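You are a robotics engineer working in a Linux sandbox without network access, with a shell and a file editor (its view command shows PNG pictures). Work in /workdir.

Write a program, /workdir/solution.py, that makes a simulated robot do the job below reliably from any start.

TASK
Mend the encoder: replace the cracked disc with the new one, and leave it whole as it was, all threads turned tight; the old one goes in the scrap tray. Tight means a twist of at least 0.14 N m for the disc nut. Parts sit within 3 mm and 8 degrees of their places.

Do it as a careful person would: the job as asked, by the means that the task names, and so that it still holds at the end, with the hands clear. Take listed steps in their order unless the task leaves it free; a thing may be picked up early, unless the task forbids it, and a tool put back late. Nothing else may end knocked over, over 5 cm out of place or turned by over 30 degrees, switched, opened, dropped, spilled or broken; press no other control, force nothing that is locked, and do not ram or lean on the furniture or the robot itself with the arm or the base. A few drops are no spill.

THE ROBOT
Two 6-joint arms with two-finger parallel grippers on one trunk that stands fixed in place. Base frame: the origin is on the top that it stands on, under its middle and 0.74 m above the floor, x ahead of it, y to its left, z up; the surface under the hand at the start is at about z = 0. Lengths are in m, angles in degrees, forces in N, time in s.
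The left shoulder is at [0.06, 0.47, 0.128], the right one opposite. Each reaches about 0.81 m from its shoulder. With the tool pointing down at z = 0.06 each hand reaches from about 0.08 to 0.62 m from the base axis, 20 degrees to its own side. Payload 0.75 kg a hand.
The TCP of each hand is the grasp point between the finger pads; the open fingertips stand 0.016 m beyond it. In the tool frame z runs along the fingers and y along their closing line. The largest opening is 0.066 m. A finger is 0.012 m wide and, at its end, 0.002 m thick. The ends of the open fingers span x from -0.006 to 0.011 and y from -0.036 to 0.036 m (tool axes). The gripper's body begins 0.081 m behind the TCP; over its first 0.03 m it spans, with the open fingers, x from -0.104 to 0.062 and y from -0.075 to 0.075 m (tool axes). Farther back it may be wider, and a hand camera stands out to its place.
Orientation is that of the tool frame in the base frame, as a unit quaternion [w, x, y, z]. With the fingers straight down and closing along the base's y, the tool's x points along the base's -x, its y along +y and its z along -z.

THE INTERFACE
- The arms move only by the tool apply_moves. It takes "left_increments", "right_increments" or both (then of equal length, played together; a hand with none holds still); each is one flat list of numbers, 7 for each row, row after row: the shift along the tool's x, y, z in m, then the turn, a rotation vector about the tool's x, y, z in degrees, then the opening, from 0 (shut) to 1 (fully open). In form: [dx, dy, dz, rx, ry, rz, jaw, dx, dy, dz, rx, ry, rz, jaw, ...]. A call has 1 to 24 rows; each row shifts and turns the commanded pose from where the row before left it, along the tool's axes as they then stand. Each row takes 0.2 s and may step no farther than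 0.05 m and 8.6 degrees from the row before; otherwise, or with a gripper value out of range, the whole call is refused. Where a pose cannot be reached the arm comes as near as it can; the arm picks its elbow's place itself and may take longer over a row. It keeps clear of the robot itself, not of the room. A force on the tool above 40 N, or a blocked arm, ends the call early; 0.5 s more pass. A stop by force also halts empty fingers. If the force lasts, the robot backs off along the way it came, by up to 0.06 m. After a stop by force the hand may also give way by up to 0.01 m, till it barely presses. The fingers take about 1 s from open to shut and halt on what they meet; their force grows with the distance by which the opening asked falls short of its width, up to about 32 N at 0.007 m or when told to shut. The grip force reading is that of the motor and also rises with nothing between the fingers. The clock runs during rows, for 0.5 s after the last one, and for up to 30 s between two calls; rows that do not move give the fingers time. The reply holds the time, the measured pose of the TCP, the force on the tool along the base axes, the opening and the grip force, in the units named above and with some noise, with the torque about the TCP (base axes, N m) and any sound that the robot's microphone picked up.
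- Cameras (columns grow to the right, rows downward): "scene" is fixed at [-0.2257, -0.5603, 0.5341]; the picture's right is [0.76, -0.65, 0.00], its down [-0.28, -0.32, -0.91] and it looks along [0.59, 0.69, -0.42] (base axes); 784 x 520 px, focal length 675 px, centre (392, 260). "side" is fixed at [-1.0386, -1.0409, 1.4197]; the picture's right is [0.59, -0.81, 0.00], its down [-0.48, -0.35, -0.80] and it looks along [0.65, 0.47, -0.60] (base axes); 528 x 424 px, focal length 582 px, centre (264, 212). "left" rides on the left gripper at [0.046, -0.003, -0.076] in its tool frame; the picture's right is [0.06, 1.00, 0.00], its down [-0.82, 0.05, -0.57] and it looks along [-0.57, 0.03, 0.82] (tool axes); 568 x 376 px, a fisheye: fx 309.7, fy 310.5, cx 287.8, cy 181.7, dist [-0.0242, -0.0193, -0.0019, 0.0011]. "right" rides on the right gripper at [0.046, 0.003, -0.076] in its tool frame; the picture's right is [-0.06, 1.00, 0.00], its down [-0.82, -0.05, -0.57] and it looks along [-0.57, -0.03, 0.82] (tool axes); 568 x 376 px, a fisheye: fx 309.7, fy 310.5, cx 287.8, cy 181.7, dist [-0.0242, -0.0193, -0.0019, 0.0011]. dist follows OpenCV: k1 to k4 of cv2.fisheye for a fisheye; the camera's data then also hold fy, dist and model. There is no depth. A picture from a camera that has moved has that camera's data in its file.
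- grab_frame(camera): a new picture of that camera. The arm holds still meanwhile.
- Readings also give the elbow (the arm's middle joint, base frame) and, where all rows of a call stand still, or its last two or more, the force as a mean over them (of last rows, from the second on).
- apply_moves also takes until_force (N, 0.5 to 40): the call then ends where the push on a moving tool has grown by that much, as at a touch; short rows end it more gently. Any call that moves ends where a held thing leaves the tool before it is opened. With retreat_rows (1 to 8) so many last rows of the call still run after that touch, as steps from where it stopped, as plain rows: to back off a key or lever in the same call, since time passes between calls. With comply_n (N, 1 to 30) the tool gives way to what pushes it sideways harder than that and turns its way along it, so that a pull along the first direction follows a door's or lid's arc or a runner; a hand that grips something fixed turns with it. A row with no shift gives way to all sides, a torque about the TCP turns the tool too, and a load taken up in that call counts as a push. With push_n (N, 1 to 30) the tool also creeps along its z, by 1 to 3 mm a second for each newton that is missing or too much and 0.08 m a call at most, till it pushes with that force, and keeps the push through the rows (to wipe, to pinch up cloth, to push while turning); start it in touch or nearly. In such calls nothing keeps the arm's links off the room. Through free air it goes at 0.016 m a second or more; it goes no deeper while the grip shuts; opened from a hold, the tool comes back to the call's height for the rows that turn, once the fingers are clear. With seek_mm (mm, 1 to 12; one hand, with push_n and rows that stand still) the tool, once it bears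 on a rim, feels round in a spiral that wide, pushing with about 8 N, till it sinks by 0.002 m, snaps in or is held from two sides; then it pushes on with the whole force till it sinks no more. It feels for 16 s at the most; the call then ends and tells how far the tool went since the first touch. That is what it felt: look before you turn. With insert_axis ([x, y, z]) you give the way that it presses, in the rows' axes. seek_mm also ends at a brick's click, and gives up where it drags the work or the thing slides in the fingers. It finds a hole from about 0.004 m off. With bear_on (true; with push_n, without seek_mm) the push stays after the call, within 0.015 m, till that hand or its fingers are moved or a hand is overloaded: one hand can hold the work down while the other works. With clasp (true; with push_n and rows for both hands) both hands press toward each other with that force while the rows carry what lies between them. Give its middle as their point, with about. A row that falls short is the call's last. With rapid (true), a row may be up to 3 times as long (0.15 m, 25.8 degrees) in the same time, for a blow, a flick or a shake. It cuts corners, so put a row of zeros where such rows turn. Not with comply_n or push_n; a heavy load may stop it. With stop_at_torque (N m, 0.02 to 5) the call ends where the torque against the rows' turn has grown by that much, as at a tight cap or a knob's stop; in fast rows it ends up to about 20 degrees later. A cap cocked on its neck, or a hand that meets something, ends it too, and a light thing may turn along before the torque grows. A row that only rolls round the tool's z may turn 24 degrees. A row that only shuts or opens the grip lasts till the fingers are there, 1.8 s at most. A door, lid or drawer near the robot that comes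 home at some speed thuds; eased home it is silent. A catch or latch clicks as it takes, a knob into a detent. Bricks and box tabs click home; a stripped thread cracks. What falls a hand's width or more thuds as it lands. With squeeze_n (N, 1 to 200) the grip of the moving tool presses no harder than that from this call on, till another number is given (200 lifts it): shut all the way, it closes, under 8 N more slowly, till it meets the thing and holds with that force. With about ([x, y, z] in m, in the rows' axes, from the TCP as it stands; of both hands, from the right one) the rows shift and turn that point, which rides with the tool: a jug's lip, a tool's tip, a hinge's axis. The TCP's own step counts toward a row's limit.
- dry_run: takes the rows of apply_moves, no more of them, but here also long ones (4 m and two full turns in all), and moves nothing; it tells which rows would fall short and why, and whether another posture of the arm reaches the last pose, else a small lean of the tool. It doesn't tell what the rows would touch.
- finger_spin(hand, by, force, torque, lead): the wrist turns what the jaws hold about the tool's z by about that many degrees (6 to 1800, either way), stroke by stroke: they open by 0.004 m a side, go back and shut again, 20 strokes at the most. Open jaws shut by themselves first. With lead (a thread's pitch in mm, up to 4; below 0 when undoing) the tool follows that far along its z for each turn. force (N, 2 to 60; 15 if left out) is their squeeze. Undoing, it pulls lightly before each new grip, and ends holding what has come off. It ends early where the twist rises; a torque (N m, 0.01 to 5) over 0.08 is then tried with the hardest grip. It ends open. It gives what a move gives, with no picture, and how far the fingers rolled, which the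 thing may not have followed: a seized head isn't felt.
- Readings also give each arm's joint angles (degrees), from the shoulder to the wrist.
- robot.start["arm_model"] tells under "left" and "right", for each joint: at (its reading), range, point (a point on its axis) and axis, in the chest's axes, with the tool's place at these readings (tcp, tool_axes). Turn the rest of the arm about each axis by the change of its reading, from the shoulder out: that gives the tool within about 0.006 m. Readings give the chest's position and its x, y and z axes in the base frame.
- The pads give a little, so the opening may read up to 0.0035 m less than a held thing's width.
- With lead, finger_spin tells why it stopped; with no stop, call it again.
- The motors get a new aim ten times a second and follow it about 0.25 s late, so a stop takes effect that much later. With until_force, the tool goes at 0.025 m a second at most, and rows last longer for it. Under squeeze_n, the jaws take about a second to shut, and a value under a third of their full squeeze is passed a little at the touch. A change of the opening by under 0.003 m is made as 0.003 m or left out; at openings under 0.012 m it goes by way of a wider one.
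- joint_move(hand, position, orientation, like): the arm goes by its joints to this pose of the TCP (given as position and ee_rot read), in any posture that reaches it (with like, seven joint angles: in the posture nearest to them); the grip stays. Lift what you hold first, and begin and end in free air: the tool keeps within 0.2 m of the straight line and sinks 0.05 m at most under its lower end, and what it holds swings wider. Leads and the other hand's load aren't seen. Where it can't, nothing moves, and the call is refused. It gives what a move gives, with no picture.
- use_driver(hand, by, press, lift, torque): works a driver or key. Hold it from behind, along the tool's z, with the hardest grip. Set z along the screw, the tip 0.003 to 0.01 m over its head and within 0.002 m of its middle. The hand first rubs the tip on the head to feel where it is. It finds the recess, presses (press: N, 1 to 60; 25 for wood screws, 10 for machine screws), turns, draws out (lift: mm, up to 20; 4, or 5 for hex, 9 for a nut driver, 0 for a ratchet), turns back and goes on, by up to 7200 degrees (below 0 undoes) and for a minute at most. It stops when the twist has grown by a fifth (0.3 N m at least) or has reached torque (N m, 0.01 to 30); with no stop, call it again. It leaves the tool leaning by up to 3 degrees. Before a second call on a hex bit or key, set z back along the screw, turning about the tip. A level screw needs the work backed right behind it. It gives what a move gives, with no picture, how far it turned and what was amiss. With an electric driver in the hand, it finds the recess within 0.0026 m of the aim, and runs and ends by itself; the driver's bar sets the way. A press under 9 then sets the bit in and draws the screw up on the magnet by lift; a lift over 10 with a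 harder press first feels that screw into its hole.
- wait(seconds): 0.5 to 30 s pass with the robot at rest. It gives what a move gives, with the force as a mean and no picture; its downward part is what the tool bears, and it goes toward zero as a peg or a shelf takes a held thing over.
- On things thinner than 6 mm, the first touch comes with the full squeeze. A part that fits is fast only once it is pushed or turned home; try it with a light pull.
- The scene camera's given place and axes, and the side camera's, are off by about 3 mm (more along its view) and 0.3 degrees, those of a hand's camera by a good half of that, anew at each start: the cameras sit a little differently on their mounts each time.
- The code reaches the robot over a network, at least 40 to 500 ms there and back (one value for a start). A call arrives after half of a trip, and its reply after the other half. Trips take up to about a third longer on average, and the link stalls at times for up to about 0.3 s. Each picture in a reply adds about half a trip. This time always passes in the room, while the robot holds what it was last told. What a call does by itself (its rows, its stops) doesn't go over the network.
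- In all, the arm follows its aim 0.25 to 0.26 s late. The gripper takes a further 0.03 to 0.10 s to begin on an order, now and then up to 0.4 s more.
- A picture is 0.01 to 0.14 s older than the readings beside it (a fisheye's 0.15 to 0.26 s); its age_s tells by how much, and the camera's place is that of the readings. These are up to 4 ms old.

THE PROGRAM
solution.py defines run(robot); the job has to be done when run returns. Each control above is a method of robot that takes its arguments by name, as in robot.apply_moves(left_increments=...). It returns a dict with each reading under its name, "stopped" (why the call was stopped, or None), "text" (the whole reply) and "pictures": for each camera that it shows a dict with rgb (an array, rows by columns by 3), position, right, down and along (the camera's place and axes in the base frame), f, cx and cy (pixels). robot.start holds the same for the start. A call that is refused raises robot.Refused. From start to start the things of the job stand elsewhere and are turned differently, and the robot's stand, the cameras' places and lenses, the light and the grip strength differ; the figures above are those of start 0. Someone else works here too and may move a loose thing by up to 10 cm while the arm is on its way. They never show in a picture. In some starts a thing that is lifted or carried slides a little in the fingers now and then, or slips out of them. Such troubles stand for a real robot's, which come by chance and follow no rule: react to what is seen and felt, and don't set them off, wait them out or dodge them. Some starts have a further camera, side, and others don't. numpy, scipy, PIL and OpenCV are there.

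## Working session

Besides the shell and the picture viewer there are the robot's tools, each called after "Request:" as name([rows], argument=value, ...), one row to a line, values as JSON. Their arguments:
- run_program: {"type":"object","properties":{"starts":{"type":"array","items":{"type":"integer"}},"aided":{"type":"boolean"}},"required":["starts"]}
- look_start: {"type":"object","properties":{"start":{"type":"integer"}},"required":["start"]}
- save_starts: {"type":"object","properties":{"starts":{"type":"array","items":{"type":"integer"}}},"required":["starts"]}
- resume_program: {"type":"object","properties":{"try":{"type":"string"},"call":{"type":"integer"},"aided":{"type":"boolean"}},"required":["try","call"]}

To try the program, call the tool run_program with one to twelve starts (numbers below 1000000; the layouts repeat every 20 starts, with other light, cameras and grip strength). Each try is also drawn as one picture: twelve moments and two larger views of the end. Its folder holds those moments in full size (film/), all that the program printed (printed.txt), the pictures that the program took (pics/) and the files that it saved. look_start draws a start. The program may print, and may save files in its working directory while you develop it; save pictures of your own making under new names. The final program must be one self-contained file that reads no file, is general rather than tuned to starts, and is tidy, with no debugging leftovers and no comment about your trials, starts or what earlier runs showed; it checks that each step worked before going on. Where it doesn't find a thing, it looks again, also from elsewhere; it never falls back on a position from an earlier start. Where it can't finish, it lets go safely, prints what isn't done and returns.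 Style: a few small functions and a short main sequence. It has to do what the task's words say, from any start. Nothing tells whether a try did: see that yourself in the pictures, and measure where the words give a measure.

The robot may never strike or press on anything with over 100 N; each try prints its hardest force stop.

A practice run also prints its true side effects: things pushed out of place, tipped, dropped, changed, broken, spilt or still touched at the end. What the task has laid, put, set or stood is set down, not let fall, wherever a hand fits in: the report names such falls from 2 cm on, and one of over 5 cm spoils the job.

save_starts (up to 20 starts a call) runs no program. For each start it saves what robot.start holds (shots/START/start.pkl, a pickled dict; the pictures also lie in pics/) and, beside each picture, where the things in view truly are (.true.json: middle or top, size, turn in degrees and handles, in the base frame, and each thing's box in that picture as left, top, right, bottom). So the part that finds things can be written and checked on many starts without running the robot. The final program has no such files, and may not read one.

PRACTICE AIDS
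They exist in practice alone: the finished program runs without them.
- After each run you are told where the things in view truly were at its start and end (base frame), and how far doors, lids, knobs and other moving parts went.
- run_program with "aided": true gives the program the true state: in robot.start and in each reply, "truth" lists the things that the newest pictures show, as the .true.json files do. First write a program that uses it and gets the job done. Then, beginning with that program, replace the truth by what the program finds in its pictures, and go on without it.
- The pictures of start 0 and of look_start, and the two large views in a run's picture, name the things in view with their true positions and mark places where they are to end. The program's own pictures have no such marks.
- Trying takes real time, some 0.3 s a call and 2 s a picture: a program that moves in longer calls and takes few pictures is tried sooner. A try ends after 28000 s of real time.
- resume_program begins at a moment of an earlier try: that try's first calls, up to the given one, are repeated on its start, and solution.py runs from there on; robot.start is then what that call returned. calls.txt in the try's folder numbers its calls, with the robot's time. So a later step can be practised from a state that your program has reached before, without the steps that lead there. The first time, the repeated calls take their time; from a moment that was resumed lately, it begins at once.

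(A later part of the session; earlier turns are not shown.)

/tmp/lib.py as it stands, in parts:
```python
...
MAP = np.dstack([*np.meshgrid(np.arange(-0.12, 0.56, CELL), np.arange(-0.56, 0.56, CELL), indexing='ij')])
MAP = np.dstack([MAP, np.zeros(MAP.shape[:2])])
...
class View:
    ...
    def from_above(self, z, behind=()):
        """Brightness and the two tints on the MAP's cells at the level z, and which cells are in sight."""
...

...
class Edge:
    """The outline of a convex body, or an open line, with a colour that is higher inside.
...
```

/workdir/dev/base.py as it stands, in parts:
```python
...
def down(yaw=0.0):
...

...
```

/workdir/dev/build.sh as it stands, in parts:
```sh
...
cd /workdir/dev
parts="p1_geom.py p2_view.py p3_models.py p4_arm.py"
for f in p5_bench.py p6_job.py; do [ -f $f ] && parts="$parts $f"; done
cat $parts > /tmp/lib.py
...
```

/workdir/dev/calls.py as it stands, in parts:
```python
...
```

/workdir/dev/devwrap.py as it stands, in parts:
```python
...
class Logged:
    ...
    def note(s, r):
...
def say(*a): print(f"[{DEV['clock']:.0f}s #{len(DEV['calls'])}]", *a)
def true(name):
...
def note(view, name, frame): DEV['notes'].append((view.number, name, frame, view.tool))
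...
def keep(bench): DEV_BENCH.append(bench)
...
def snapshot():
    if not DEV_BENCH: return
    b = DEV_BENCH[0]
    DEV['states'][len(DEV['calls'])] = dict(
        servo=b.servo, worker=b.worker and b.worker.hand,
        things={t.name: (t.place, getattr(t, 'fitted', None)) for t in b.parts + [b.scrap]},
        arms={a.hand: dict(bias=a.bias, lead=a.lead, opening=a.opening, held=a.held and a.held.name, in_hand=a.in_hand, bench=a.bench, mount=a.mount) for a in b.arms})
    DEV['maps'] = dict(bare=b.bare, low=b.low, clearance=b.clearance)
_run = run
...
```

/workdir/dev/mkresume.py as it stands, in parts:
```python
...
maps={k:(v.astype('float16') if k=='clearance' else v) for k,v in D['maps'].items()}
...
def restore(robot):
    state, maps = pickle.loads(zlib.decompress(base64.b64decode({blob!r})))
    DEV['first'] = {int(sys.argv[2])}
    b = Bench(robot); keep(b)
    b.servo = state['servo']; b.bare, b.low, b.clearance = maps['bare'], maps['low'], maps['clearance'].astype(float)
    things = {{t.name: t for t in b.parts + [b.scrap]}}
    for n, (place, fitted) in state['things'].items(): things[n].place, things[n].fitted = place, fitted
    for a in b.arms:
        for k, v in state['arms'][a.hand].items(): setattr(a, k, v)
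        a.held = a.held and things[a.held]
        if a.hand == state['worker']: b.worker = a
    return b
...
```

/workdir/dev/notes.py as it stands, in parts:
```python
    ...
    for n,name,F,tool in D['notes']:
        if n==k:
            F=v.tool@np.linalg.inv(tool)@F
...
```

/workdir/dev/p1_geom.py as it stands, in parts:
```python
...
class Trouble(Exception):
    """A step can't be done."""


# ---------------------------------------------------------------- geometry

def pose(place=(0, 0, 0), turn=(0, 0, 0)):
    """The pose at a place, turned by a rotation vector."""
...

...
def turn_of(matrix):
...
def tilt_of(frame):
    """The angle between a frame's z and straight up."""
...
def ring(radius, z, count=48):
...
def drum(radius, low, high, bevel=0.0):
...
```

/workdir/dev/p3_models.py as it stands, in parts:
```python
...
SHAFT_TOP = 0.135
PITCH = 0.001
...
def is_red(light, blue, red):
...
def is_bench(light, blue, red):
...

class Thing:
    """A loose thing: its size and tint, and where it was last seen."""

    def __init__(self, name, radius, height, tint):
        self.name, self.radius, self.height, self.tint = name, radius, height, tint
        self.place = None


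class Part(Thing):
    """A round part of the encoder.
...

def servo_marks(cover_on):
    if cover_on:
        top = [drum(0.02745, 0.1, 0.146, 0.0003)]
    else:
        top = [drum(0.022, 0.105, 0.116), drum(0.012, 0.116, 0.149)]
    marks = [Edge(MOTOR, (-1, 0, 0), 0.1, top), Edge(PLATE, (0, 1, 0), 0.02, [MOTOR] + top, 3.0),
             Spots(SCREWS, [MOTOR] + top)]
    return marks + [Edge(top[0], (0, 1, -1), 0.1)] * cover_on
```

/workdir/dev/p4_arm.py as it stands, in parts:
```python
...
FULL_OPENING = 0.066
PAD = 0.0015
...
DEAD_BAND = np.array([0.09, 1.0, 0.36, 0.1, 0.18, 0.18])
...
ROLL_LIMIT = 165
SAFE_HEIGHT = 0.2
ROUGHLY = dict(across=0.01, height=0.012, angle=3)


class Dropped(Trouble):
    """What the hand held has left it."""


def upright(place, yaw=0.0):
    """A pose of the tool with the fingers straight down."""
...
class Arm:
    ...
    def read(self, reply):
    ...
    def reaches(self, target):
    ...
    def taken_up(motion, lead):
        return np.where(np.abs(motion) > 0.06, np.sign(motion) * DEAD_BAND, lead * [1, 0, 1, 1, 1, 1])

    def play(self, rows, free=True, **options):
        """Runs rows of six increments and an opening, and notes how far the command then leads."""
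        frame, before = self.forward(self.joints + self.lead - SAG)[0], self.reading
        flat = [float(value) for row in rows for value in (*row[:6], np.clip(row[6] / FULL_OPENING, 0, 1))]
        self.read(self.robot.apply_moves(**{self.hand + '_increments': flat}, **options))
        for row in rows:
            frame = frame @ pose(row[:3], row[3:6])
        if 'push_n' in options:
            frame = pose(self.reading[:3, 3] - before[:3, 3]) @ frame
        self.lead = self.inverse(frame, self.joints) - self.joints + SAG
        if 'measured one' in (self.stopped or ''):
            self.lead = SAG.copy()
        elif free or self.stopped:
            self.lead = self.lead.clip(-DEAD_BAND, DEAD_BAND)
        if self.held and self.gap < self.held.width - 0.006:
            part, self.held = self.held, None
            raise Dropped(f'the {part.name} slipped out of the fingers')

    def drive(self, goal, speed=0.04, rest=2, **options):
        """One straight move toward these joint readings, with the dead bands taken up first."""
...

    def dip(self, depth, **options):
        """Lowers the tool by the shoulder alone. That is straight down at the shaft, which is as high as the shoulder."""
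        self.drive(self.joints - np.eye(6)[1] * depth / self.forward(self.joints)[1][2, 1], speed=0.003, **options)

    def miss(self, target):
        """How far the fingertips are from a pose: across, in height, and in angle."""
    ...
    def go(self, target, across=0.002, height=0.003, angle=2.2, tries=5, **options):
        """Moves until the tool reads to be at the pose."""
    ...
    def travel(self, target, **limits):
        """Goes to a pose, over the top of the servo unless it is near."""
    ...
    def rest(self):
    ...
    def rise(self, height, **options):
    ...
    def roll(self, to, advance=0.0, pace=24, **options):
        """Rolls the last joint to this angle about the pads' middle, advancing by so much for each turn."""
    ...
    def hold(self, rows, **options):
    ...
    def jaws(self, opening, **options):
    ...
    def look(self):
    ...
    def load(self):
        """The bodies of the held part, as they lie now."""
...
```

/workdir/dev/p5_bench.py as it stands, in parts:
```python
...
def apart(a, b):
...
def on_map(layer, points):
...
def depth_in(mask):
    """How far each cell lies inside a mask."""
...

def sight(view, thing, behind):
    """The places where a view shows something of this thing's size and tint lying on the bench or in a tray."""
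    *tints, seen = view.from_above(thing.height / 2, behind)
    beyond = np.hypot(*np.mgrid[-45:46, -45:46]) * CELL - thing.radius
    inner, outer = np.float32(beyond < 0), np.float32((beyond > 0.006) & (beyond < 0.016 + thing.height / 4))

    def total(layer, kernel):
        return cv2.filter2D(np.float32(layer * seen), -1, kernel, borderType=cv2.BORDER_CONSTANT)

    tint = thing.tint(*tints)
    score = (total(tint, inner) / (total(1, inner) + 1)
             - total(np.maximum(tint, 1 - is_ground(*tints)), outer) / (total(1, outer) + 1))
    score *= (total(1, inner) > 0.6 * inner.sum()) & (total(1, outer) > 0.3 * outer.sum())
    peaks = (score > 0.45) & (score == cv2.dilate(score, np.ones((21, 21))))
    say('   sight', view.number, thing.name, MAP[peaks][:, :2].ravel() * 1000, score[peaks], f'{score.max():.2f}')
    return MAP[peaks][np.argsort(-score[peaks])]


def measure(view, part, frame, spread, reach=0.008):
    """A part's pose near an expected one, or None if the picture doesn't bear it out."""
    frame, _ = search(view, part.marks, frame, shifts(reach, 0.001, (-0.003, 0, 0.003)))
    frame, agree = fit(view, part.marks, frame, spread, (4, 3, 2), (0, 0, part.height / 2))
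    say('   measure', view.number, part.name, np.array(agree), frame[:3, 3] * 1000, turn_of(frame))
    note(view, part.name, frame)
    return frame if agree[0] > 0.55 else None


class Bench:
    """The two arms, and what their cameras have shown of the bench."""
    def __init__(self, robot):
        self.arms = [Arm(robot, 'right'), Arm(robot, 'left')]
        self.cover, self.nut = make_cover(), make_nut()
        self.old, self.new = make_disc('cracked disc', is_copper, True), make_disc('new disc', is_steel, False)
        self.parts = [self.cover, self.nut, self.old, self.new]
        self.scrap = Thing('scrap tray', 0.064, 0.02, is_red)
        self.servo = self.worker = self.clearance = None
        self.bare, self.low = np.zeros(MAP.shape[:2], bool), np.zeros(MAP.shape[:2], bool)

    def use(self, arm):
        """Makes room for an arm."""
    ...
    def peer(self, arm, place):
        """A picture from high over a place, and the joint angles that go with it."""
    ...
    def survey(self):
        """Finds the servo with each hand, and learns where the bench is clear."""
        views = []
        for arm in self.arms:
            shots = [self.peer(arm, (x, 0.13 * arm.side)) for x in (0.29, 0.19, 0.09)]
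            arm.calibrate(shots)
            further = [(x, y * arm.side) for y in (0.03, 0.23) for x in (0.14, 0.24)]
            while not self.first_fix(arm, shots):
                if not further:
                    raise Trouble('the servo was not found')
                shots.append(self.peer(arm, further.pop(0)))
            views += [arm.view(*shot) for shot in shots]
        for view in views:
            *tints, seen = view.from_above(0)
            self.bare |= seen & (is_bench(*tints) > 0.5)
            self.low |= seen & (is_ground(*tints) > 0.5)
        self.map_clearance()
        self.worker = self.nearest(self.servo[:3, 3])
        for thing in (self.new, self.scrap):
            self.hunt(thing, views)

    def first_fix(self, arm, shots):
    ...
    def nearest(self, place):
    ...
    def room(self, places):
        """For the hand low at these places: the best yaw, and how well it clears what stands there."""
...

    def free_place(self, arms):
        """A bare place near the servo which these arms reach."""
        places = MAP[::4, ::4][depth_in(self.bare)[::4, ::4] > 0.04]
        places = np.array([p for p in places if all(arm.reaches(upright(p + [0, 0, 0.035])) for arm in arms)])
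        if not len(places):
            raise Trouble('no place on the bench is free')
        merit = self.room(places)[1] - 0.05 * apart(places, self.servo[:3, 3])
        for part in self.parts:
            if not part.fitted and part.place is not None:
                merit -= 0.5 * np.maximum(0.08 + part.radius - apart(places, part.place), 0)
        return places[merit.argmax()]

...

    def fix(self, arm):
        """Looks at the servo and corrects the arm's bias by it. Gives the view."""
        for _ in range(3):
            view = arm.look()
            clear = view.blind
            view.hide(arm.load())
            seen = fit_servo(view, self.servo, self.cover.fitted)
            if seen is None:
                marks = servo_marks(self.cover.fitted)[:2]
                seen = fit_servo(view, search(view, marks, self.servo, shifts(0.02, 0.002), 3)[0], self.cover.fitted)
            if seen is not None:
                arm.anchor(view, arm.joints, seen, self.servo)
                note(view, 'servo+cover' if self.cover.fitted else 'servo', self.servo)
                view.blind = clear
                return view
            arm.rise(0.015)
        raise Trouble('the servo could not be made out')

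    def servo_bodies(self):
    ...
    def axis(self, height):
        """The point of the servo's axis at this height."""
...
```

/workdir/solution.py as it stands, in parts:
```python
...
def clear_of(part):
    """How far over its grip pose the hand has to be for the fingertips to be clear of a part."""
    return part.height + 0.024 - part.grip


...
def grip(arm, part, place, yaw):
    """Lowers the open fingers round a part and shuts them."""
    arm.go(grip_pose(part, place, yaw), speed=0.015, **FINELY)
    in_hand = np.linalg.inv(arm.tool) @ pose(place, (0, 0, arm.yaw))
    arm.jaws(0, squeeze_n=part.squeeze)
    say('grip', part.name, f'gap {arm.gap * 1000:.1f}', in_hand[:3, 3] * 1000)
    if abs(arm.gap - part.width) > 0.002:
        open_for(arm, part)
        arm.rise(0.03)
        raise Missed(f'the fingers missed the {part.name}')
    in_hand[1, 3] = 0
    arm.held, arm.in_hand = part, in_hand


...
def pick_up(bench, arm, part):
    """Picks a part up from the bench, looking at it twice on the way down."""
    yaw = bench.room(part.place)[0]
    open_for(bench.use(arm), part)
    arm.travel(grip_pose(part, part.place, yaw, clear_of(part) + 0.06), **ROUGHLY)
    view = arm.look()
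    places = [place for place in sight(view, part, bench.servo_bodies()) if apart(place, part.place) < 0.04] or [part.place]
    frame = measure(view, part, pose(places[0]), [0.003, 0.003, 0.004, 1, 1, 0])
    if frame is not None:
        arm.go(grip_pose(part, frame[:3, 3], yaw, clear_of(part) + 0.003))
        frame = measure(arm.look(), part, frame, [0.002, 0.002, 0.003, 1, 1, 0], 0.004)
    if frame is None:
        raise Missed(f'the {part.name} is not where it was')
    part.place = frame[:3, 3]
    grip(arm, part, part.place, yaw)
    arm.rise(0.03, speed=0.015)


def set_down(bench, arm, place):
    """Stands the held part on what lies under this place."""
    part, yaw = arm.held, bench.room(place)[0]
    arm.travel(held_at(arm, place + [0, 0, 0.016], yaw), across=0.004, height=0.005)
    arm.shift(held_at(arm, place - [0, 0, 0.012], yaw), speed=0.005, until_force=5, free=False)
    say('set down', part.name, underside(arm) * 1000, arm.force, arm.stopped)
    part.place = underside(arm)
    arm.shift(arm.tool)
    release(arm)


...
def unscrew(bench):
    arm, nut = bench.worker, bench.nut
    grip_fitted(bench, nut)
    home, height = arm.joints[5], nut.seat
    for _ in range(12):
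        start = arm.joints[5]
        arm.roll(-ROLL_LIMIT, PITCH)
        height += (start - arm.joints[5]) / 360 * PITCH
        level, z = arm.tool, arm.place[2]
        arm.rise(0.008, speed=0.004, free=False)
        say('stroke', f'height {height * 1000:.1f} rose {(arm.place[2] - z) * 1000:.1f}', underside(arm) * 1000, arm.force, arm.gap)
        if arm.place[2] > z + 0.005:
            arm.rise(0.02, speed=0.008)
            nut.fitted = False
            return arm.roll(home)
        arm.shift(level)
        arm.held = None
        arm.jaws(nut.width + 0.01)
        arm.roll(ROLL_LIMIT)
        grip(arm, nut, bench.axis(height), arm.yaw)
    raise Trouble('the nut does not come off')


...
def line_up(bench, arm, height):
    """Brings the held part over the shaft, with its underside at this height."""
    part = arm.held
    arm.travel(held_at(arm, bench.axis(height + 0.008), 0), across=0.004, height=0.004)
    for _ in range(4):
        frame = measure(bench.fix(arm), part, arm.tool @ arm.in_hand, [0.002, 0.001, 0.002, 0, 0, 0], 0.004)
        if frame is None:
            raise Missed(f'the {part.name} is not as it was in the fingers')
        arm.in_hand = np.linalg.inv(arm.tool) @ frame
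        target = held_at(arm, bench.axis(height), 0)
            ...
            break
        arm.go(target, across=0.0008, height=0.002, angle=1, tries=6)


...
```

Request:
resume_program(try="020_start0", call=194, aided=true)

```text
start 0: the program ran to its end; ended at 375 s after 46 calls; force stops 0; side effects: en nut is still touched; picture: runs/023_start0/film.png
truly, at the start (base frame, m): new disc middle [0.305, -0.232, 0.011], turned -68.0 degrees; encoder cover middle [0.275, -0.07, 0.123], turned -90.0 degrees; scrap top [0.285, 0.16, 0.004], turned -90.0 degrees; spares tray middle [0.305, -0.232, 0.01], turned -68.0 degrees; scrap tray middle [0.285, 0.16, 0.01], turned -90.0 degrees; leaflet middle [0.575, -0.102, 0.133], turned -97.0 degrees
truly, at the end (base frame, m): new disc middle [0.275, -0.07, 0.12], turned -69.0 degrees; disc nut middle [0.276, -0.068, 0.144], turned 105.0 degrees; encoder cover middle [0.202, -0.22, 0.023], turned -90.0 degrees; cracked disc middle [0.396, 0.0, 0.007], turned -57.0 degrees; scrap top [0.285, 0.16, 0.004], turned -90.0 degrees; spares tray middle [0.305, -0.232, 0.01], turned -68.0 degrees; scrap tray middle [0.285, 0.16, 0.01], turned -90.0 degrees; leaflet middle [0.575, -0.102, 0.133], turned -97.0 degrees
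-0.05 138.61] F [2.5 3.8 0.6] gap 20.3 ([0.276, -0.07, 0.145], 104.0, 1)
[316s #7] dip [  0.61   0.18 133.59] F [0.4 1.5 2.4] gap 20.7 ([0.275, -0.07, 0.139], 104.0, 0)
[318s #8] dip [  0.61   0.18 133.49] F [0.2 2.1 9.4] gap 20.3 ([0.275, -0.07, 0.139], 104.0, 0)
[319s #9] dip [  0.61   0.18 133.49] F [0.  1.2 8.9] gap 20.3 ([0.275, -0.07, 0.139], 104.0, 0)
[321s #10] up [  0.48  -0.88 139.94] F [ 3.3  6.4 -1.8] gap 20.3 ([0.275, -0.071, 0.146], 104.0, 1)
[324s #12] --- (0, -0.002) [  0.29  -1.98 140.29] F [-0.4 -0.6 -1.2] gap 20.3 ([0.275, -0.072, 0.146], 104.0, 0)
[325s #13] dip [  1.26  -1.11 138.23] F [-0.7 -2.1  0.6] gap 20.3 ([0.276, -0.071, 0.144], 104.0, 1)
[327s #14] dip [  0.51  -0.17 134.92] F [-0.5 -1.3  0.6] gap 20.3 ([0.275, -0.07, 0.141], 104.0, 0)
[329s #15] dip [  0.83   0.03 133.71] F [1.2 0.2 6.7] gap 20.3 ([0.275, -0.07, 0.139], 104.0, 0)
[330s #16] up [  0.06  -0.54 141.41] F [3.8 8.3 0.9] gap 20.3 ([0.274, -0.071, 0.147], 104.0, 1)
[340s #23] --- (-0.002, 0) [ -2.2   -0.26 140.26] F [ 0.8  1.7 -0.1] gap 20.3 ([0.272, -0.071, 0.146], 104.0, 1)
[342s #24] dip [ -1.56   0.23 138.44] F [-1.5 -2.9  0.2] gap 20.3 ([0.273, -0.07, 0.144], 104.0, 1)
[343s #25] dip [ -1.36   0.38 137.61] F [-0.1 -1.2  1.8] gap 20.3 ([0.273, -0.07, 0.143], 104.0, 1)
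[345s #26] dip [ -1.46   0.58 137.21] F [0.  0.3 2.1] gap 20.3 ([0.273, -0.07, 0.143], 104.0, 1)
[346s #27] up [ -2.66   0.19 143.71] F [ 0.6  3.  -2.5] gap 20.3 ([0.271, -0.07, 0.15], 104.0, 1)
[353s #32] --- (0, 0.0024) [  0.43   2.17 141.1 ] F [2.1 4.5 0.4] gap 20.3 ([0.275, -0.068, 0.147], 104.0, 0)
[355s #33] dip [ -1.16   1.82 140.18] F [ 0.3 -0.2  1.7] gap 20.3 ([0.273, -0.068, 0.146], 104.0, 1)
[356s #34] dip [ -1.52   1.51 135.77] F [-1.7 -6.4 -2.3] gap 20.3 ([0.273, -0.068, 0.142], 104.0, 1)
[358s #35] dip [ -1.39   2.6  133.95] F [-1.5 -5.3  1.5] gap 20.3 ([0.273, -0.067, 0.14], 104.0, 1)
[360s #36] up [ -1.92   2.08 140.49] F [3.9 8.3 0.2] gap 20.3 ([0.273, -0.068, 0.147], 104.0, 1)
[368s #42] --- (0.002, 0.002) [  1.96   2.43 140.98] F [1.5 3.2 1.2] gap 20.3 ([0.276, -0.067, 0.147], 104.0, 0)
[370s #43] dip [  1.89   2.44 137.37] F [-2.5 -4.5 -1.5] gap 20.3 ([0.276, -0.067, 0.143], 104.0, 0)
[371s #44] dip [  2.12   2.38 133.94] F [-2.7 -4.8  0.5] gap 20.3 ([0.276, -0.068, 0.14], 104.0, 1)
[373s #45] dip [  2.21   2.43 133.92] F [-5.3 -7.7  4.1] gap 20.3 ([0.276, -0.068, 0.14], 104.0, 1)
[375s #46] up [  2.38   1.83 138.58] F [ 3.3  5.4 -0.8] gap 20.3 ([0.276, -0.068, 0.144], 105.0, 1)
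```

```bash
cd /workdir/dev; cut -c1-200 ../runs/023_start0/printed.txt
```

```text
[314s #6] --- (0.0016, 0) [  1.47  -0.05 138.61] F [2.5 3.8 0.6] gap 20.3 ([0.276, -0.07, 0.145], 104.0, 1)
[316s #7] dip [  0.61   0.18 133.59] F [0.4 1.5 2.4] gap 20.7 ([0.275, -0.07, 0.139], 104.0, 0)
[318s #8] dip [  0.61   0.18 133.49] F [0.2 2.1 9.4] gap 20.3 ([0.275, -0.07, 0.139], 104.0, 0)
[319s #9] dip [  0.61   0.18 133.49] F [0.  1.2 8.9] gap 20.3 ([0.275, -0.07, 0.139], 104.0, 0)
[321s #10] up [  0.48  -0.88 139.94] F [ 3.3  6.4 -1.8] gap 20.3 ([0.275, -0.071, 0.146], 104.0, 1)
[324s #12] --- (0, -0.002) [  0.29  -1.98 140.29] F [-0.4 -0.6 -1.2] gap 20.3 ([0.275, -0.072, 0.146], 104.0, 0)
[325s #13] dip [  1.26  -1.11 138.23] F [-0.7 -2.1  0.6] gap 20.3 ([0.276, -0.071, 0.144], 104.0, 1)
[327s #14] dip [  0.51  -0.17 134.92] F [-0.5 -1.3  0.6] gap 20.3 ([0.275, -0.07, 0.141], 104.0, 0)
[329s #15] dip [  0.83   0.03 133.71] F [1.2 0.2 6.7] gap 20.3 ([0.275, -0.07, 0.139], 104.0, 0)
[330s #16] up [  0.06  -0.54 141.41] F [3.8 8.3 0.9] gap 20.3 ([0.274, -0.071, 0.147], 104.0, 1)
[340s #23] --- (-0.002, 0) [ -2.2   -0.26 140.26] F [ 0.8  1.7 -0.1] gap 20.3 ([0.272, -0.071, 0.146], 104.0, 1)
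[342s #24] dip [ -1.56   0.23 138.44] F [-1.5 -2.9  0.2] gap 20.3 ([0.273, -0.07, 0.144], 104.0, 1)
[343s #25] dip [ -1.36   0.38 137.61] F [-0.1 -1.2  1.8] gap 20.3 ([0.273, -0.07, 0.143], 104.0, 1)
[345s #26] dip [ -1.46   0.58 137.21] F [0.  0.3 2.1] gap 20.3 ([0.273, -0.07, 0.143], 104.0, 1)
[346s #27] up [ -2.66   0.19 143.71] F [ 0.6  3.  -2.5] gap 20.3 ([0.271, -0.07, 0.15], 104.0, 1)
[353s #32] --- (0, 0.0024) [  0.43   2.17 141.1 ] F [2.1 4.5 0.4] gap 20.3 ([0.275, -0.068, 0.147], 104.0, 0)
[355s #33] dip [ -1.16   1.82 140.18] F [ 0.3 -0.2  1.7] gap 20.3 ([0.273, -0.068, 0.146], 104.0, 1)
[356s #34] dip [ -1.52   1.51 135.77] F [-1.7 -6.4 -2.3] gap 20.3 ([0.273, -0.068, 0.142], 104.0, 1)
[358s #35] dip [ -1.39   2.6  133.95] F [-1.5 -5.3  1.5] gap 20.3 ([0.273, -0.067, 0.14], 104.0, 1)
[360s #36] up [ -1.92   2.08 140.49] F [3.9 8.3 0.2] gap 20.3 ([0.273, -0.068, 0.147], 104.0, 1)
[368s #42] --- (0.002, 0.002) [  1.96   2.43 140.98] F [1.5 3.2 1.2] gap 20.3 ([0.276, -0.067, 0.147], 104.0, 0)
[370s #43] dip [  1.89   2.44 137.37] F [-2.5 -4.5 -1.5] gap 20.3 ([0.276, -0.067, 0.143], 104.0, 0)
[371s #44] dip [  2.12   2.38 133.94] F [-2.7 -4.8  0.5] gap 20.3 ([0.276, -0.068, 0.14], 104.0, 1)
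[373s #45] dip [  2.21   2.43 133.92] F [-5.3 -7.7  4.1] gap 20.3 ([0.276, -0.068, 0.14], 104.0, 1)
[375s #46] up [  2.38   1.83 138.58] F [ 3.3  5.4 -0.8] gap 20.3 ([0.276, -0.068, 0.144], 105.0, 1)
```

```bash
cd /workdir/dev; python3 - <<'E'
s=open('p4_arm.py').read()
s=s.replace('''        return np.where(np.abs(motion) > 0.06, np.sign(motion) * DEAD_BAND, lead * [1, 0, 1, 1, 1, 1])''',
'''        way = np.sign(motion)
        return np.where(np.abs(motion) > 0.06, way * np.maximum(DEAD_BAND, way * lead), lead * [1, 0, 1, 1, 1, 1])''')
s=s.replace('''    def dip(self, depth, **options):''','''    def dip(self, depth):''').replace("speed=0.003, **options)","speed=0.003, free=False)")
s=s.replace('''class Dropped(Trouble):
    """What the hand held has left it."""


''','')
s=s.replace('''            part, self.held = self.held, None
            raise Dropped(f'the {part.name} slipped out of the fingers')''','''            part, self.held = self.held, None
            part.place, part.lost = self.place * [1, 1, 0], True
            raise Mishap(f'the {part.name} slipped out of the fingers')''')
s+='''
    def underside(self):
        return (self.tool @ self.in_hand)[:3, 3]

    def holding_at(self, place, yaw):
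        """The tool's pose that has the held part upright at this place."""
        return pose(place, (0, 0, yaw)) @ np.linalg.inv(self.in_hand)

    def press(self, force):
        """Lets the tool sink until it bears on something."""
        still = 0
        for _ in range(12):
            before = self.place[2]
            self.hold(5, push_n=force)
            still = still + 1 if before - self.place[2] < 0.001 else 0
            if still > (0 if self.force[2] > FELT else 2):
                break

    def is_stopped(self, depth):
        """Whether something keeps the tool from going this far down, or up. It feels in small steps."""
        start, way = self.place[2], np.sign(depth)
        for _ in range(16):
            before = self.place[2]
            self.dip(0.0025 * way)
            if (start - self.place[2]) / depth > 1:
                return False
            if self.force[2] * way > FELT and abs(before - self.place[2]) < 0.001:
                break
        return True
'''
s=s.replace("SAFE_HEIGHT = 0.2\n","SAFE_HEIGHT = 0.2\nFELT = 7\n")
open('p4_arm.py','w').write(s)

s=open('p1_geom.py').read()
s=s.replace('''    """A step can't be done."""
''','''    """A step can't be done."""


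class Mishap(Trouble):
    """A step went wrong and may be tried again."""
''')
open('p1_geom.py','w').write(s)

s=open('p3_models.py').read()
a,b=s.index("class Thing:"),s.index("def servo_marks")
s=s[:a]+'''class Part:
    """A round part of the encoder, and where it was last known to be.

    width is the fingers' gap on it and grip the TCP's height over its underside. Its underside
    meets the servo at the height mouth, and is home at the height seat.
    """

    def __init__(self, name, bodies, marks, tint, width, grip, squeeze, mouth, seat, fitted=True):
        self.name, self.bodies, self.marks, self.tint = name, bodies, marks, tint
        self.radius, self.height = np.vstack(bodies).max(axis=0)[1:]
        self.width, self.grip, self.squeeze, self.mouth, self.seat = width, grip, squeeze, mouth, seat
        self.fitted, self.level = fitted, seat
        self.place, self.lost = None, not fitted


def make_cover():
    body = drum(0.02745, 0, 0.046, 0.0003)
    return Part('cover', [body], [Edge(body, (0, 1, -1), 0.1)], is_blue, 0.054, 0.036, 20, 0.108, 0.1)


def make_nut():
    body = drum(0.01065, 0, 0.014)
    marks = [Edge(body, (0, -1, 0), 0.04), Edge(ring(0.0033, 0.014), None, 0.05)]
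    return Part('nut', [body], marks, is_brass, 0.0207, 0.0195, 200, SHAFT_TOP, 0.127)


def make_disc(name, tint, fitted):
    plate, hub = drum(0.021, 0, 0.0012), drum(0.009, 0.0012, 0.014)
    marks = [Edge(plate, None, 0.06, [hub]), Edge(ring(0.0045, 0.014), None, 0.06),
             Edge(ring(0.009, 0.0137), None, 0.04), Edge(ring(0.0145, 0.0012), (1, 0, 0), 0.04, [hub], 4.0)]
    return Part(name, [plate, hub], marks, tint, 0.017, 0.021, 25, SHAFT_TOP, 0.113, fitted)


'''+s[b:]
open('p3_models.py','w').write(s)

s=open('p5_bench.py').read()
s=s.replace("def sight(view, thing, behind):","def sight(view, part, behind):").replace("this thing's size","this part's size")
a,b=s.index("def sight("),s.index("def measure(")
s=s[:a]+s[a:b].replace("thing.","part.")+s[b:]
s=s.replace('''        self.scrap = Thing('scrap tray', 0.064, 0.02, is_red)
''','')
s=s.replace('''        self.bare, self.low = np.zeros(MAP.shape[:2], bool), np.zeros(MAP.shape[:2], bool)''','''        self.bare, self.red, self.low = np.zeros((3, *MAP.shape[:2]), bool)''')
s=s.replace('''            self.bare |= seen & (is_bench(*tints) > 0.5)
''','''            self.bare |= seen & (is_bench(*tints) > 0.5)
            self.red |= seen & (is_red(*tints) > 0.5)
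''')
s=s.replace('''        for thing in (self.new, self.scrap):
            self.hunt(thing, views)
''','''        self.hunt(self.new, views)
''')
a,b=s.index("    def free_place("),s.index("    def fix(")
s=s[:a]+'''    def inspect(self, place, arm=None):
        """Looks at a place from above, and brings the maps up to date there. Gives the view."""
        arm = arm or self.nearest(place)
        view = arm.view(*self.peer(arm, np.add(place, [0.015 if arm.held else -0.02, 0, 0])))
        *tints, seen = view.from_above(0, self.servo_bodies() + arm.load())
        near = seen & (apart(MAP, place) < 0.05)
        self.bare[near] = is_bench(*tints)[near] > 0.5
        self.red[seen] = is_red(*tints)[seen] > 0.5
        note(view, 'inspect', pose(place))
        return view

    @staticmethod
    def stands(near):
        """Places to look at, from the nearest on."""
        places = [(x, y, 0) for x in (0.06, 0.14, 0.22, 0.3, 0.36) for y in (-0.3, -0.18, -0.06, 0.06, 0.18, 0.3)]
        return [near] + sorted((p for p in places if apart(p, 0) > 0.12), key=lambda p: apart(p, near))

    def free_place(self, arms):
        """A bare place near the servo which these arms reach with ease."""
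        places = MAP[::4, ::4][depth_in(self.bare)[::4, ::4] > 0.04]
        places = np.array([p for p in places if all(arm.reaches(upright(p + [0, 0, 0.035])) for arm in arms)])
        if not len(places):
            raise Trouble('no place on the bench is free')
        merit = self.room(places)[1] - 0.05 * apart(places, self.servo[:3, 3])
        merit += np.minimum(on_map(depth_in(self.bare), places), 0.06) / 2
        for arm in arms:
            merit -= 0.2 * np.maximum(np.abs(apart(places, arm.shoulder) - 0.37) - 0.08, 0)
        for part in self.parts:
            if not part.fitted and not any(arm.held is part for arm in arms):
                merit -= 0.5 * np.maximum(0.08 + part.radius - apart(places, part.place), 0)
        return places[merit.argmax()]

    def scrap_depth(self):
        """How far each cell lies inside the red tray."""
        return depth_in(depth_in(depth_in(~self.red) < 0.012) > 0.012)

    def scrap_place(self, arm=None):
        """The middle of the scrap tray, which is looked for unless enough of it is mapped."""
        stands = self.stands(MAP[np.unravel_index(self.scrap_depth().argmax(), self.red.shape)] if self.red.any() else self.axis(0))
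        for stand in stands:
            depth = self.scrap_depth()
            if depth.max() > 0.04:
                return MAP[depth > depth.max() - 0.003].mean(axis=0) + [0, 0, 0.004]
            if arm is None or self.nearest(stand) is arm:
                self.inspect(stand, arm)
        raise Trouble('the scrap tray was not found')

    def hunt(self, part, views=()):
        """Looks for a part until two pictures show it at one place, which they won't for a print on the leaflet."""
        stands = self.stands(self.axis(0) if part.place is None else part.place)
        views, found = list(views), []
        while views or stands:
            places = sight(views.pop(0) if views else self.inspect(stands.pop(0)), part, self.servo_bodies())
            for place in places:
                if any(apart(place, earlier) < 0.008 + part.radius / 2 for earlier in found):
                    part.place, part.lost = place, False
                    say('found', part.name, place * 1000, true(part.name))
                    return
            found += list(places)
        raise Trouble(f'the {part.name} was not found')

'''+s[b:]
open('p5_bench.py','w').write(s)
E
cat > p6_job.py <<'E'


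# ---------------------------------------------------------------- handling parts

def grip_pose(part, place, yaw, above=0.0):
    return upright(np.add(place, [0, 0, part.grip + above]), yaw) @ pose((-PAD, 0, 0))


def clear_of(part):
    """How far over its grip pose the hand has to be for the fingertips to be clear of a part."""
    return part.height + 0.024 - part.grip


def open_for(arm, part):
    arm.held, opening = None, min(part.width + 0.016, FULL_OPENING)
    if arm.opening != opening:
        arm.jaws(opening)


def grip(arm, part, place, yaw, across=0.0012):
    """Lowers the open fingers round a part and shuts them."""
    arm.go(grip_pose(part, place, yaw), across, 0.002, speed=0.015)
    in_hand = np.linalg.inv(arm.tool) @ pose(place, (0, 0, arm.yaw))
    arm.jaws(0, squeeze_n=part.squeeze)
    say('grip', part.name, f'gap {arm.gap * 1000:.1f}', in_hand[:3, 3] * 1000)
    if abs(arm.gap - part.width) > 0.002:
        release(arm, part)
        raise Mishap(f'the fingers missed the {part.name}')
    in_hand[1, 3] = 0
    arm.held, arm.in_hand = part, in_hand


def release(arm, part):
    open_for(arm, part)
    arm.rise(clear_of(part) + 0.015, speed=0.015)


def pick_up(bench, arm, part):
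    """Picks a part up from the bench, looking at it twice on the way down."""
    yaw = bench.room(part.place)[0]
    open_for(bench.use(arm), part)
    arm.travel(grip_pose(part, part.place, yaw, clear_of(part) + 0.06), **ROUGHLY)
    view, part.lost = arm.look(), True
    places = [place for place in sight(view, part, bench.servo_bodies()) if apart(place, part.place) < 0.04]
    frame = measure(view, part, pose((places + [part.place])[0]), [0.003, 0.003, 0.004, 1, 1, 0])
    if frame is not None:
        arm.go(grip_pose(part, frame[:3, 3], yaw, clear_of(part) + 0.003))
        frame = measure(arm.look(), part, frame, [0.002, 0.002, 0.003, 1, 1, 0], 0.004)
    if frame is None:
        raise Mishap(f'the {part.name} is not where it was')
    part.place = frame[:3, 3]
    grip(arm, part, part.place, yaw)
    part.lost = False
    arm.rise(0.03, speed=0.015)


def set_down(bench, arm, choose):
    """Stands the held part at the place that choose gives, once a look has borne the choice out."""
    part, place = arm.held, choose()
    for _ in range(6):
        bench.inspect(place, arm)
        seen, place = place, choose()
        say('choose', seen * 1000, place * 1000)
        if apart(seen, place) > 0.025:
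            continue
        arm.travel(arm.holding_at(place + [0, 0, 0.014], bench.room(place)[0]), across=0.004, height=0.005)
        arm.press(3)
        say('set down', part.name, arm.underside() * 1000, arm.force, true(part.name))
        if arm.underside()[2] < place[2] + 0.009:
            part.place = arm.underside()
            return release(arm, part)
        bench.bare[apart(MAP, place) < 0.02] = bench.red[apart(MAP, place) < 0.02] = False
        arm.rise(0.05)
    raise Trouble(f'there is nowhere to put the {part.name}')


def put_aside(bench, arm, arms):
    set_down(bench, arm, lambda: bench.free_place(arms))


def grip_fitted(bench, part):
    arm, place = bench.use(bench.worker), bench.axis(part.level)
    open_for(arm, part)
    over = grip_pose(part, place, 0, max(clear_of(part), SHAFT_TOP + 0.026 - part.level - part.grip))
    arm.travel(pose((0, 0, 0.015)) @ over, **ROUGHLY)
    bench.fix(arm)
    arm.go(over)
    bench.fix(arm)
    grip(arm, part, place, 0)


def turn_nut(bench, to, **options):
    """One stroke of the wrist, which follows the thread."""
    arm, start = bench.worker, bench.worker.joints[5]
    arm.roll(to, PITCH, **options)
    bench.nut.level -= (arm.joints[5] - start) / 360 * PITCH
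    say('stroke', f'level {bench.nut.level * 1000:.1f} twist {arm.twist:.2f} gap {arm.gap * 1000:.1f}', (arm.underside() - bench.axis(0)) * 1000, true('nut'))


def regrip_nut(bench, at):
    """Lets go of the nut and takes it again with the wrist rolled back."""
    arm, nut = bench.worker, bench.nut
    arm.drive(arm.joints, rest=0)
    open_for(arm, nut)
    arm.roll(at)
    grip(arm, nut, bench.axis(nut.level), arm.yaw, 0.002)


def unscrew(bench):
    arm, nut = bench.worker, bench.nut
    for _ in range(12):
        turn_nut(bench, -ROLL_LIMIT)
        if nut.level > nut.seat + 0.0048 and not arm.is_stopped(-0.004):
            return
        regrip_nut(bench, ROLL_LIMIT)
    raise Trouble('the nut does not come off')


def take_off(bench, part):
    arm = bench.worker
    grip_fitted(bench, part)
    home = arm.joints[5]
    if part is bench.nut:
        unscrew(bench)
    part.fitted = False
    arm.rise(SHAFT_TOP + 0.025 - arm.underside()[2], speed=0.008)
    if part is bench.nut:
        arm.roll(home)


def fetch(bench, arm, part):
    """Gets a part into an arm's fingers, by way of the other arm if this one doesn't reach it."""
    while arm.held is not part:
        holder = next((other for other in bench.arms if other.held is part), None)
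        if holder:
            put_aside(bench, holder, bench.arms)
            pick_up(bench, arm, part)
        elif part.fitted:
            take_off(bench, part)
        elif part.lost:
            bench.hunt(part)
        else:
            pick_up(bench, arm if apart(arm.shoulder, part.place) < 0.55 else bench.nearest(part.place), part)


def line_up(bench, offset):
    """Brings the held part over the shaft, just short of where it meets the servo."""
    arm, part = bench.worker, bench.worker.held
    gripped, height = arm.in_hand, part.mouth + 0.005
    arm.travel(arm.holding_at(bench.axis(SHAFT_TOP + 0.018), 0), across=0.004, height=0.004)
    for _ in range(5):
        frame = measure(bench.fix(arm), part, arm.tool @ gripped, [0.002, 0.001, 0.001, 0, 0, 0], 0.004)
        if frame is None:
            raise Mishap(f'the {part.name} is not as it was in the fingers')
        arm.in_hand = np.linalg.inv(arm.tool) @ frame
        target = arm.holding_at(bench.axis(height) + [offset, 0, 0], 0)
        say('line up', (frame[:3, 3] - bench.axis(height)) * 1000, turn_of(frame), 'in hand', arm.in_hand[:3, 3] * 1000, true(part.name))
        if np.all(np.less(arm.miss(target), (0.0009, 0.003, 2.5))):
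            break
        arm.go(target, 0.0007, 0.0022, tries=6, speed=0.01)


def put_on(bench, part, is_on):
    """Lowers a part onto the servo, a little to either side in turn, until is_on says that it is on."""
    arm = bench.worker
    fetch(bench, arm, part)
    for offset in (0, 0, 0.0015, -0.0015):
        line_up(bench, offset)
        arm.is_stopped(arm.underside()[2] - part.mouth + 0.005)
        say('lowered', (arm.underside() - bench.axis(0)) * 1000, arm.force, true(part.name))
        if is_on():
            part.fitted = True
            return
        arm.rise(SHAFT_TOP + 0.015 - arm.underside()[2], speed=0.008)
    raise Trouble(f'the {part.name} does not go on')


def push_home(bench, part, force):
    arm = bench.worker

    def is_home():
        arm.press(force)
        say('pressed', (arm.underside() - bench.axis(0)) * 1000, arm.force, true(part.name))
        return arm.underside()[2] < part.seat + 0.003

    if not part.fitted:
        put_on(bench, part, is_home)
        release(arm, part)
    frame = measure(bench.fix(arm), part, pose(bench.axis(part.seat)), [0.002, 0.002, 0.003, 2, 2, 0], 0.003)
    if frame is not None:
        say('check', (frame[:3, 3] - bench.axis(part.seat)) * 1000, tilt_of(frame), true(part.name))


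# ---------------------------------------------------------------- the job

def park(bench, part):
    fetch(bench, bench.worker, part)
    put_aside(bench, bench.worker, [bench.worker])


def scrap(bench, part):
    arm = bench.nearest(bench.scrap_place())
    fetch(bench, arm, part)
    set_down(bench, arm, lambda: bench.scrap_place(arm))
    places = sight(bench.inspect(part.place), part, bench.servo_bodies())
    say('scrap check', [(p * 1000, on_map(bench.scrap_depth(), p[None])) for p in places])


def screw_on(bench, nut):
    arm = bench.worker

    def has_taken():
        home, nut.level = arm.joints[5], SHAFT_TOP - 0.0025
        turn_nut(bench, ROLL_LIMIT, pace=14, stop_at_torque=0.08)
        if arm.is_stopped(-0.003):
            return True
        arm.rise(0.01)
        arm.roll(home)
        return False

    if nut.fitted:
        grip_fitted(bench, nut)
    else:
        put_on(bench, nut, has_taken)
    for _ in range(12):
        regrip_nut(bench, -ROLL_LIMIT)
        turn_nut(bench, ROLL_LIMIT, pace=14, stop_at_torque=0.06)
        twists = [0]
        while arm.stopped or twists[1:]:
            if arm.joints[5] > ROLL_LIMIT:
                break
            arm.roll(arm.joints[5] + 3, pace=1.5)
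            twists.append(-arm.twist)
            say('twist', np.array(twists))
            if np.mean(twists[-2:]) > 0.22:
                arm.drive(arm.joints, rest=0)
                release(arm, nut)
                return
    raise Trouble('the nut does not get tight')


def attempt(step, *arguments):
    for tries_left in range(4, -1, -1):
        try:
            return step(*arguments)
        except Mishap as mishap:
            if not tries_left:
                raise
            print(f'Once more, as {mishap}.')


def run(robot):
    bench = Bench(robot)
    keep(bench)
    bench.survey()
    attempt(park, bench, bench.cover)
    attempt(park, bench, bench.nut)
    attempt(scrap, bench, bench.old)
    attempt(push_home, bench, bench.new, 4)
    attempt(screw_on, bench, bench.nut)
    attempt(push_home, bench, bench.cover, 10)
    for arm in bench.arms:
        arm.rest()
E
python3 - <<'E'
s=open('/workdir/dev/devwrap.py').read()
s=s.replace("things={t.name: (t.place, getattr(t, 'fitted', None)) for t in b.parts + [b.scrap]},","things={t.name: (t.place, t.fitted, t.level, t.lost) for t in b.parts},")
s=s.replace("dict(bare=b.bare, low=b.low, clearance=b.clearance)","dict(bare=b.bare, low=b.low, red=b.red, clearance=b.clearance)")
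open('/workdir/dev/devwrap.py','w').write(s)
s=open('/workdir/dev/mkresume.py').read()
s=s.replace("b.parts + [b.scrap]","b.parts").replace("for n, (place, fitted) in state['things'].items(): things[n].place, things[n].fitted = place, fitted","for n, v in state['things'].items(): things[n].place, things[n].fitted, things[n].level, things[n].lost = v\n    b.red = maps['red']")
open('/workdir/dev/mkresume.py','w').write(s)
s=open('/workdir/dev/notes.py').read()
s=s.replace("        if n==k:","        if n==k and name!='inspect':")
open('/workdir/dev/notes.py','w').write(s)
E
./build.sh; python3 calls.py 022_start0 25 27; grep -n "twist =" p4_arm.py
```

```text
1196 ../solution.py
25 r  425.6 2 cmd [ 0.0  0.0  0.0] [ 0.0  0.0  4.0] 0 pos [280.9 -66.4 146.3] F [-0.1  1.4  3.8] T 0.22 gap 20.3 q6 70.8 {} 
26 r  426.6 2 cmd [ 0.0  0.0  0.0] [ 0.0  0.0  4.0] 0 pos [281.0 -66.6 146.3] F [ 1.7  0.0  3.3] T 0.24 gap 20.3 q6 74.5 {} 
27 r  427.6 2 cmd [ 0.0  0.0  0.0] [ 0.0  0.0  4.0] 0 pos [281.0 -67.0 146.2] F [ 1.8  0.0  4.1] T 0.25 gap 20.3 q6 78.4 {} 
69:        self.twist = np.array(reply[self.hand + '_wrist_torque']) @ self.reading[:3, 2]
```

Request:
run_program(starts=[0], aided=true)

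```text
start 0: the program ran to its end; ended at 476 s after 282 calls; force stops 0; side effects: none; picture: runs/024_start0/film.png
truly, at the start (base frame, m): new disc middle [0.305, -0.232, 0.011], turned -68.0 degrees; encoder cover middle [0.275, -0.07, 0.123], turned -90.0 degrees; scrap top [0.285, 0.16, 0.004], turned -90.0 degrees; spares tray middle [0.305, -0.232, 0.01], turned -68.0 degrees; scrap tray middle [0.285, 0.16, 0.01], turned -90.0 degrees; leaflet middle [0.575, -0.102, 0.133], turned -97.0 degrees
truly, at the end (base frame, m): new disc middle [0.275, -0.07, 0.12], turned -69.0 degrees; disc nut middle [0.275, -0.07, 0.134], turned -133.0 degrees; encoder cover middle [0.275, -0.07, 0.124], turned -90.0 degrees; cracked disc middle [0.302, 0.164, 0.011], turned -81.0 degrees; scrap top [0.285, 0.16, 0.004], turned -90.0 degrees; spares tray middle [0.305, -0.231, 0.01], turned -68.0 degrees; scrap tray middle [0.285, 0.16, 0.01], turned -90.0 degrees; leaflet middle [0.575, -0.102, 0.133], turned -97.0 degrees
vel 131.3 twist -0.06 gap 20.7 [ -0.29   0.2  131.31] ([0.275, -0.07, 0.138], -4.0, 0)
[368s #224] grip nut gap 20.7 [ 0.83  0.05 18.87]
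[374s #225] stroke level 130.4 twist -0.06 gap 20.3 [ -0.35  -0.06 130.27] ([0.275, -0.07, 0.137], 31.0, 0)
[381s #229] grip nut gap 20.3 [ 1.37  0.83 19.16]
[387s #230] stroke level 129.5 twist -0.03 gap 20.3 [ -0.43   0.27 129.92] ([0.275, -0.07, 0.136], 62.0, 0)
[394s #234] grip nut gap 20.3 [ 0.79  0.65 18.97]
[400s #235] stroke level 128.6 twist -0.04 gap 20.3 [ -0.07   0.47 128.46] ([0.275, -0.07, 0.136], 93.0, 0)
[409s #241] grip nut gap 20.3 [ 1.55  0.16 20.68]
[415s #242] stroke level 127.7 twist -0.04 gap 20.3 [ -0.41   0.26 129.33] ([0.275, -0.07, 0.135], 123.0, 0)
[423s #247] grip nut gap 20.3 [ 1.15 -0.44 17.56]
[428s #248]   # 248 stopped in row 19 (right hand): the torque grew by the amount asked; the commanded pose is now the measured one
[428s #248] stroke level 127.0 twist 0.12 gap 20.3 [ -0.13   0.28 127.29] ([0.275, -0.07, 0.134], -121.0, 0)
[429s #249] twist [0.   0.15]
[430s #250] twist [0.   0.15 0.18]
[431s #251] twist [0.   0.15 0.18 0.2 ]
[432s #252] twist [0.   0.15 0.18 0.2  0.22]
[433s #253] twist [0.   0.15 0.18 0.2  0.22 0.26]
[444s #261]    sight 37 cover [ 190. -210.] [0.96] 0.96
[444s #261]    measure 37 cover [0.97] [ 182.95 -210.88    2.67] [-0.07 -0.12  0.  ]
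[448s #264]    measure 38 cover [0.98] [ 182.95 -209.9     2.11] [-0.08 -0.    0.  ]
[451s #266] grip cover gap 54.2 [ 0.63  0.47 34.68]
[459s #271]    servo 39 [1. 1. 1.] [280.38 -63.37 128.94] [-0.01  0.12  1.11]
[459s #271]    measure 39 cover [0.93] [281.3  -62.23 153.34] [-0.56  0.1  -0.46]
[459s #271] line up [ 0.69  0.7  40.34] [-0.56  0.1  -0.46] in hand [ 0.47 -0.08 35.36] ([0.276, -0.069, 0.176], -91.0, 1)
[463s #274]    servo 40 [1. 1. 1.] [280.74 -62.33 131.06] [-0.1  -0.1   0.29]
[463s #274]    measure 40 cover [0.96] [280.78 -63.67 113.98] [-0.24  0.17  0.03]
[463s #274] line up [ 0.17 -0.73  0.98] [-0.24  0.17  0.03] in hand [ 0.46 -0.08 35.34] ([0.275, -0.071, 0.137], -91.0, 0)
[466s #276] lowered [ -0.11  -0.31 101.  ] [0.4 0.6 6. ] ([0.275, -0.07, 0.125], -91.0, 2)
[468s #277] pressed [ -0.01   0.23 100.09] [ 0.   0.3 13.3] ([0.275, -0.069, 0.124], -90.0, 0)
[471s #280]    servo 41 [1.   1.   1.   0.97] [280.39 -63.37 130.53] [-0.02  0.1   0.71]
[471s #280]    measure 41 cover [0.98] [280.52 -62.88 100.11] [0.07 0.12 0.  ]
[471s #280] check [-0.08  0.05  0.11] 0.1382388782522683 ([0.275, -0.07, 0.124], -90.0, 0)
```

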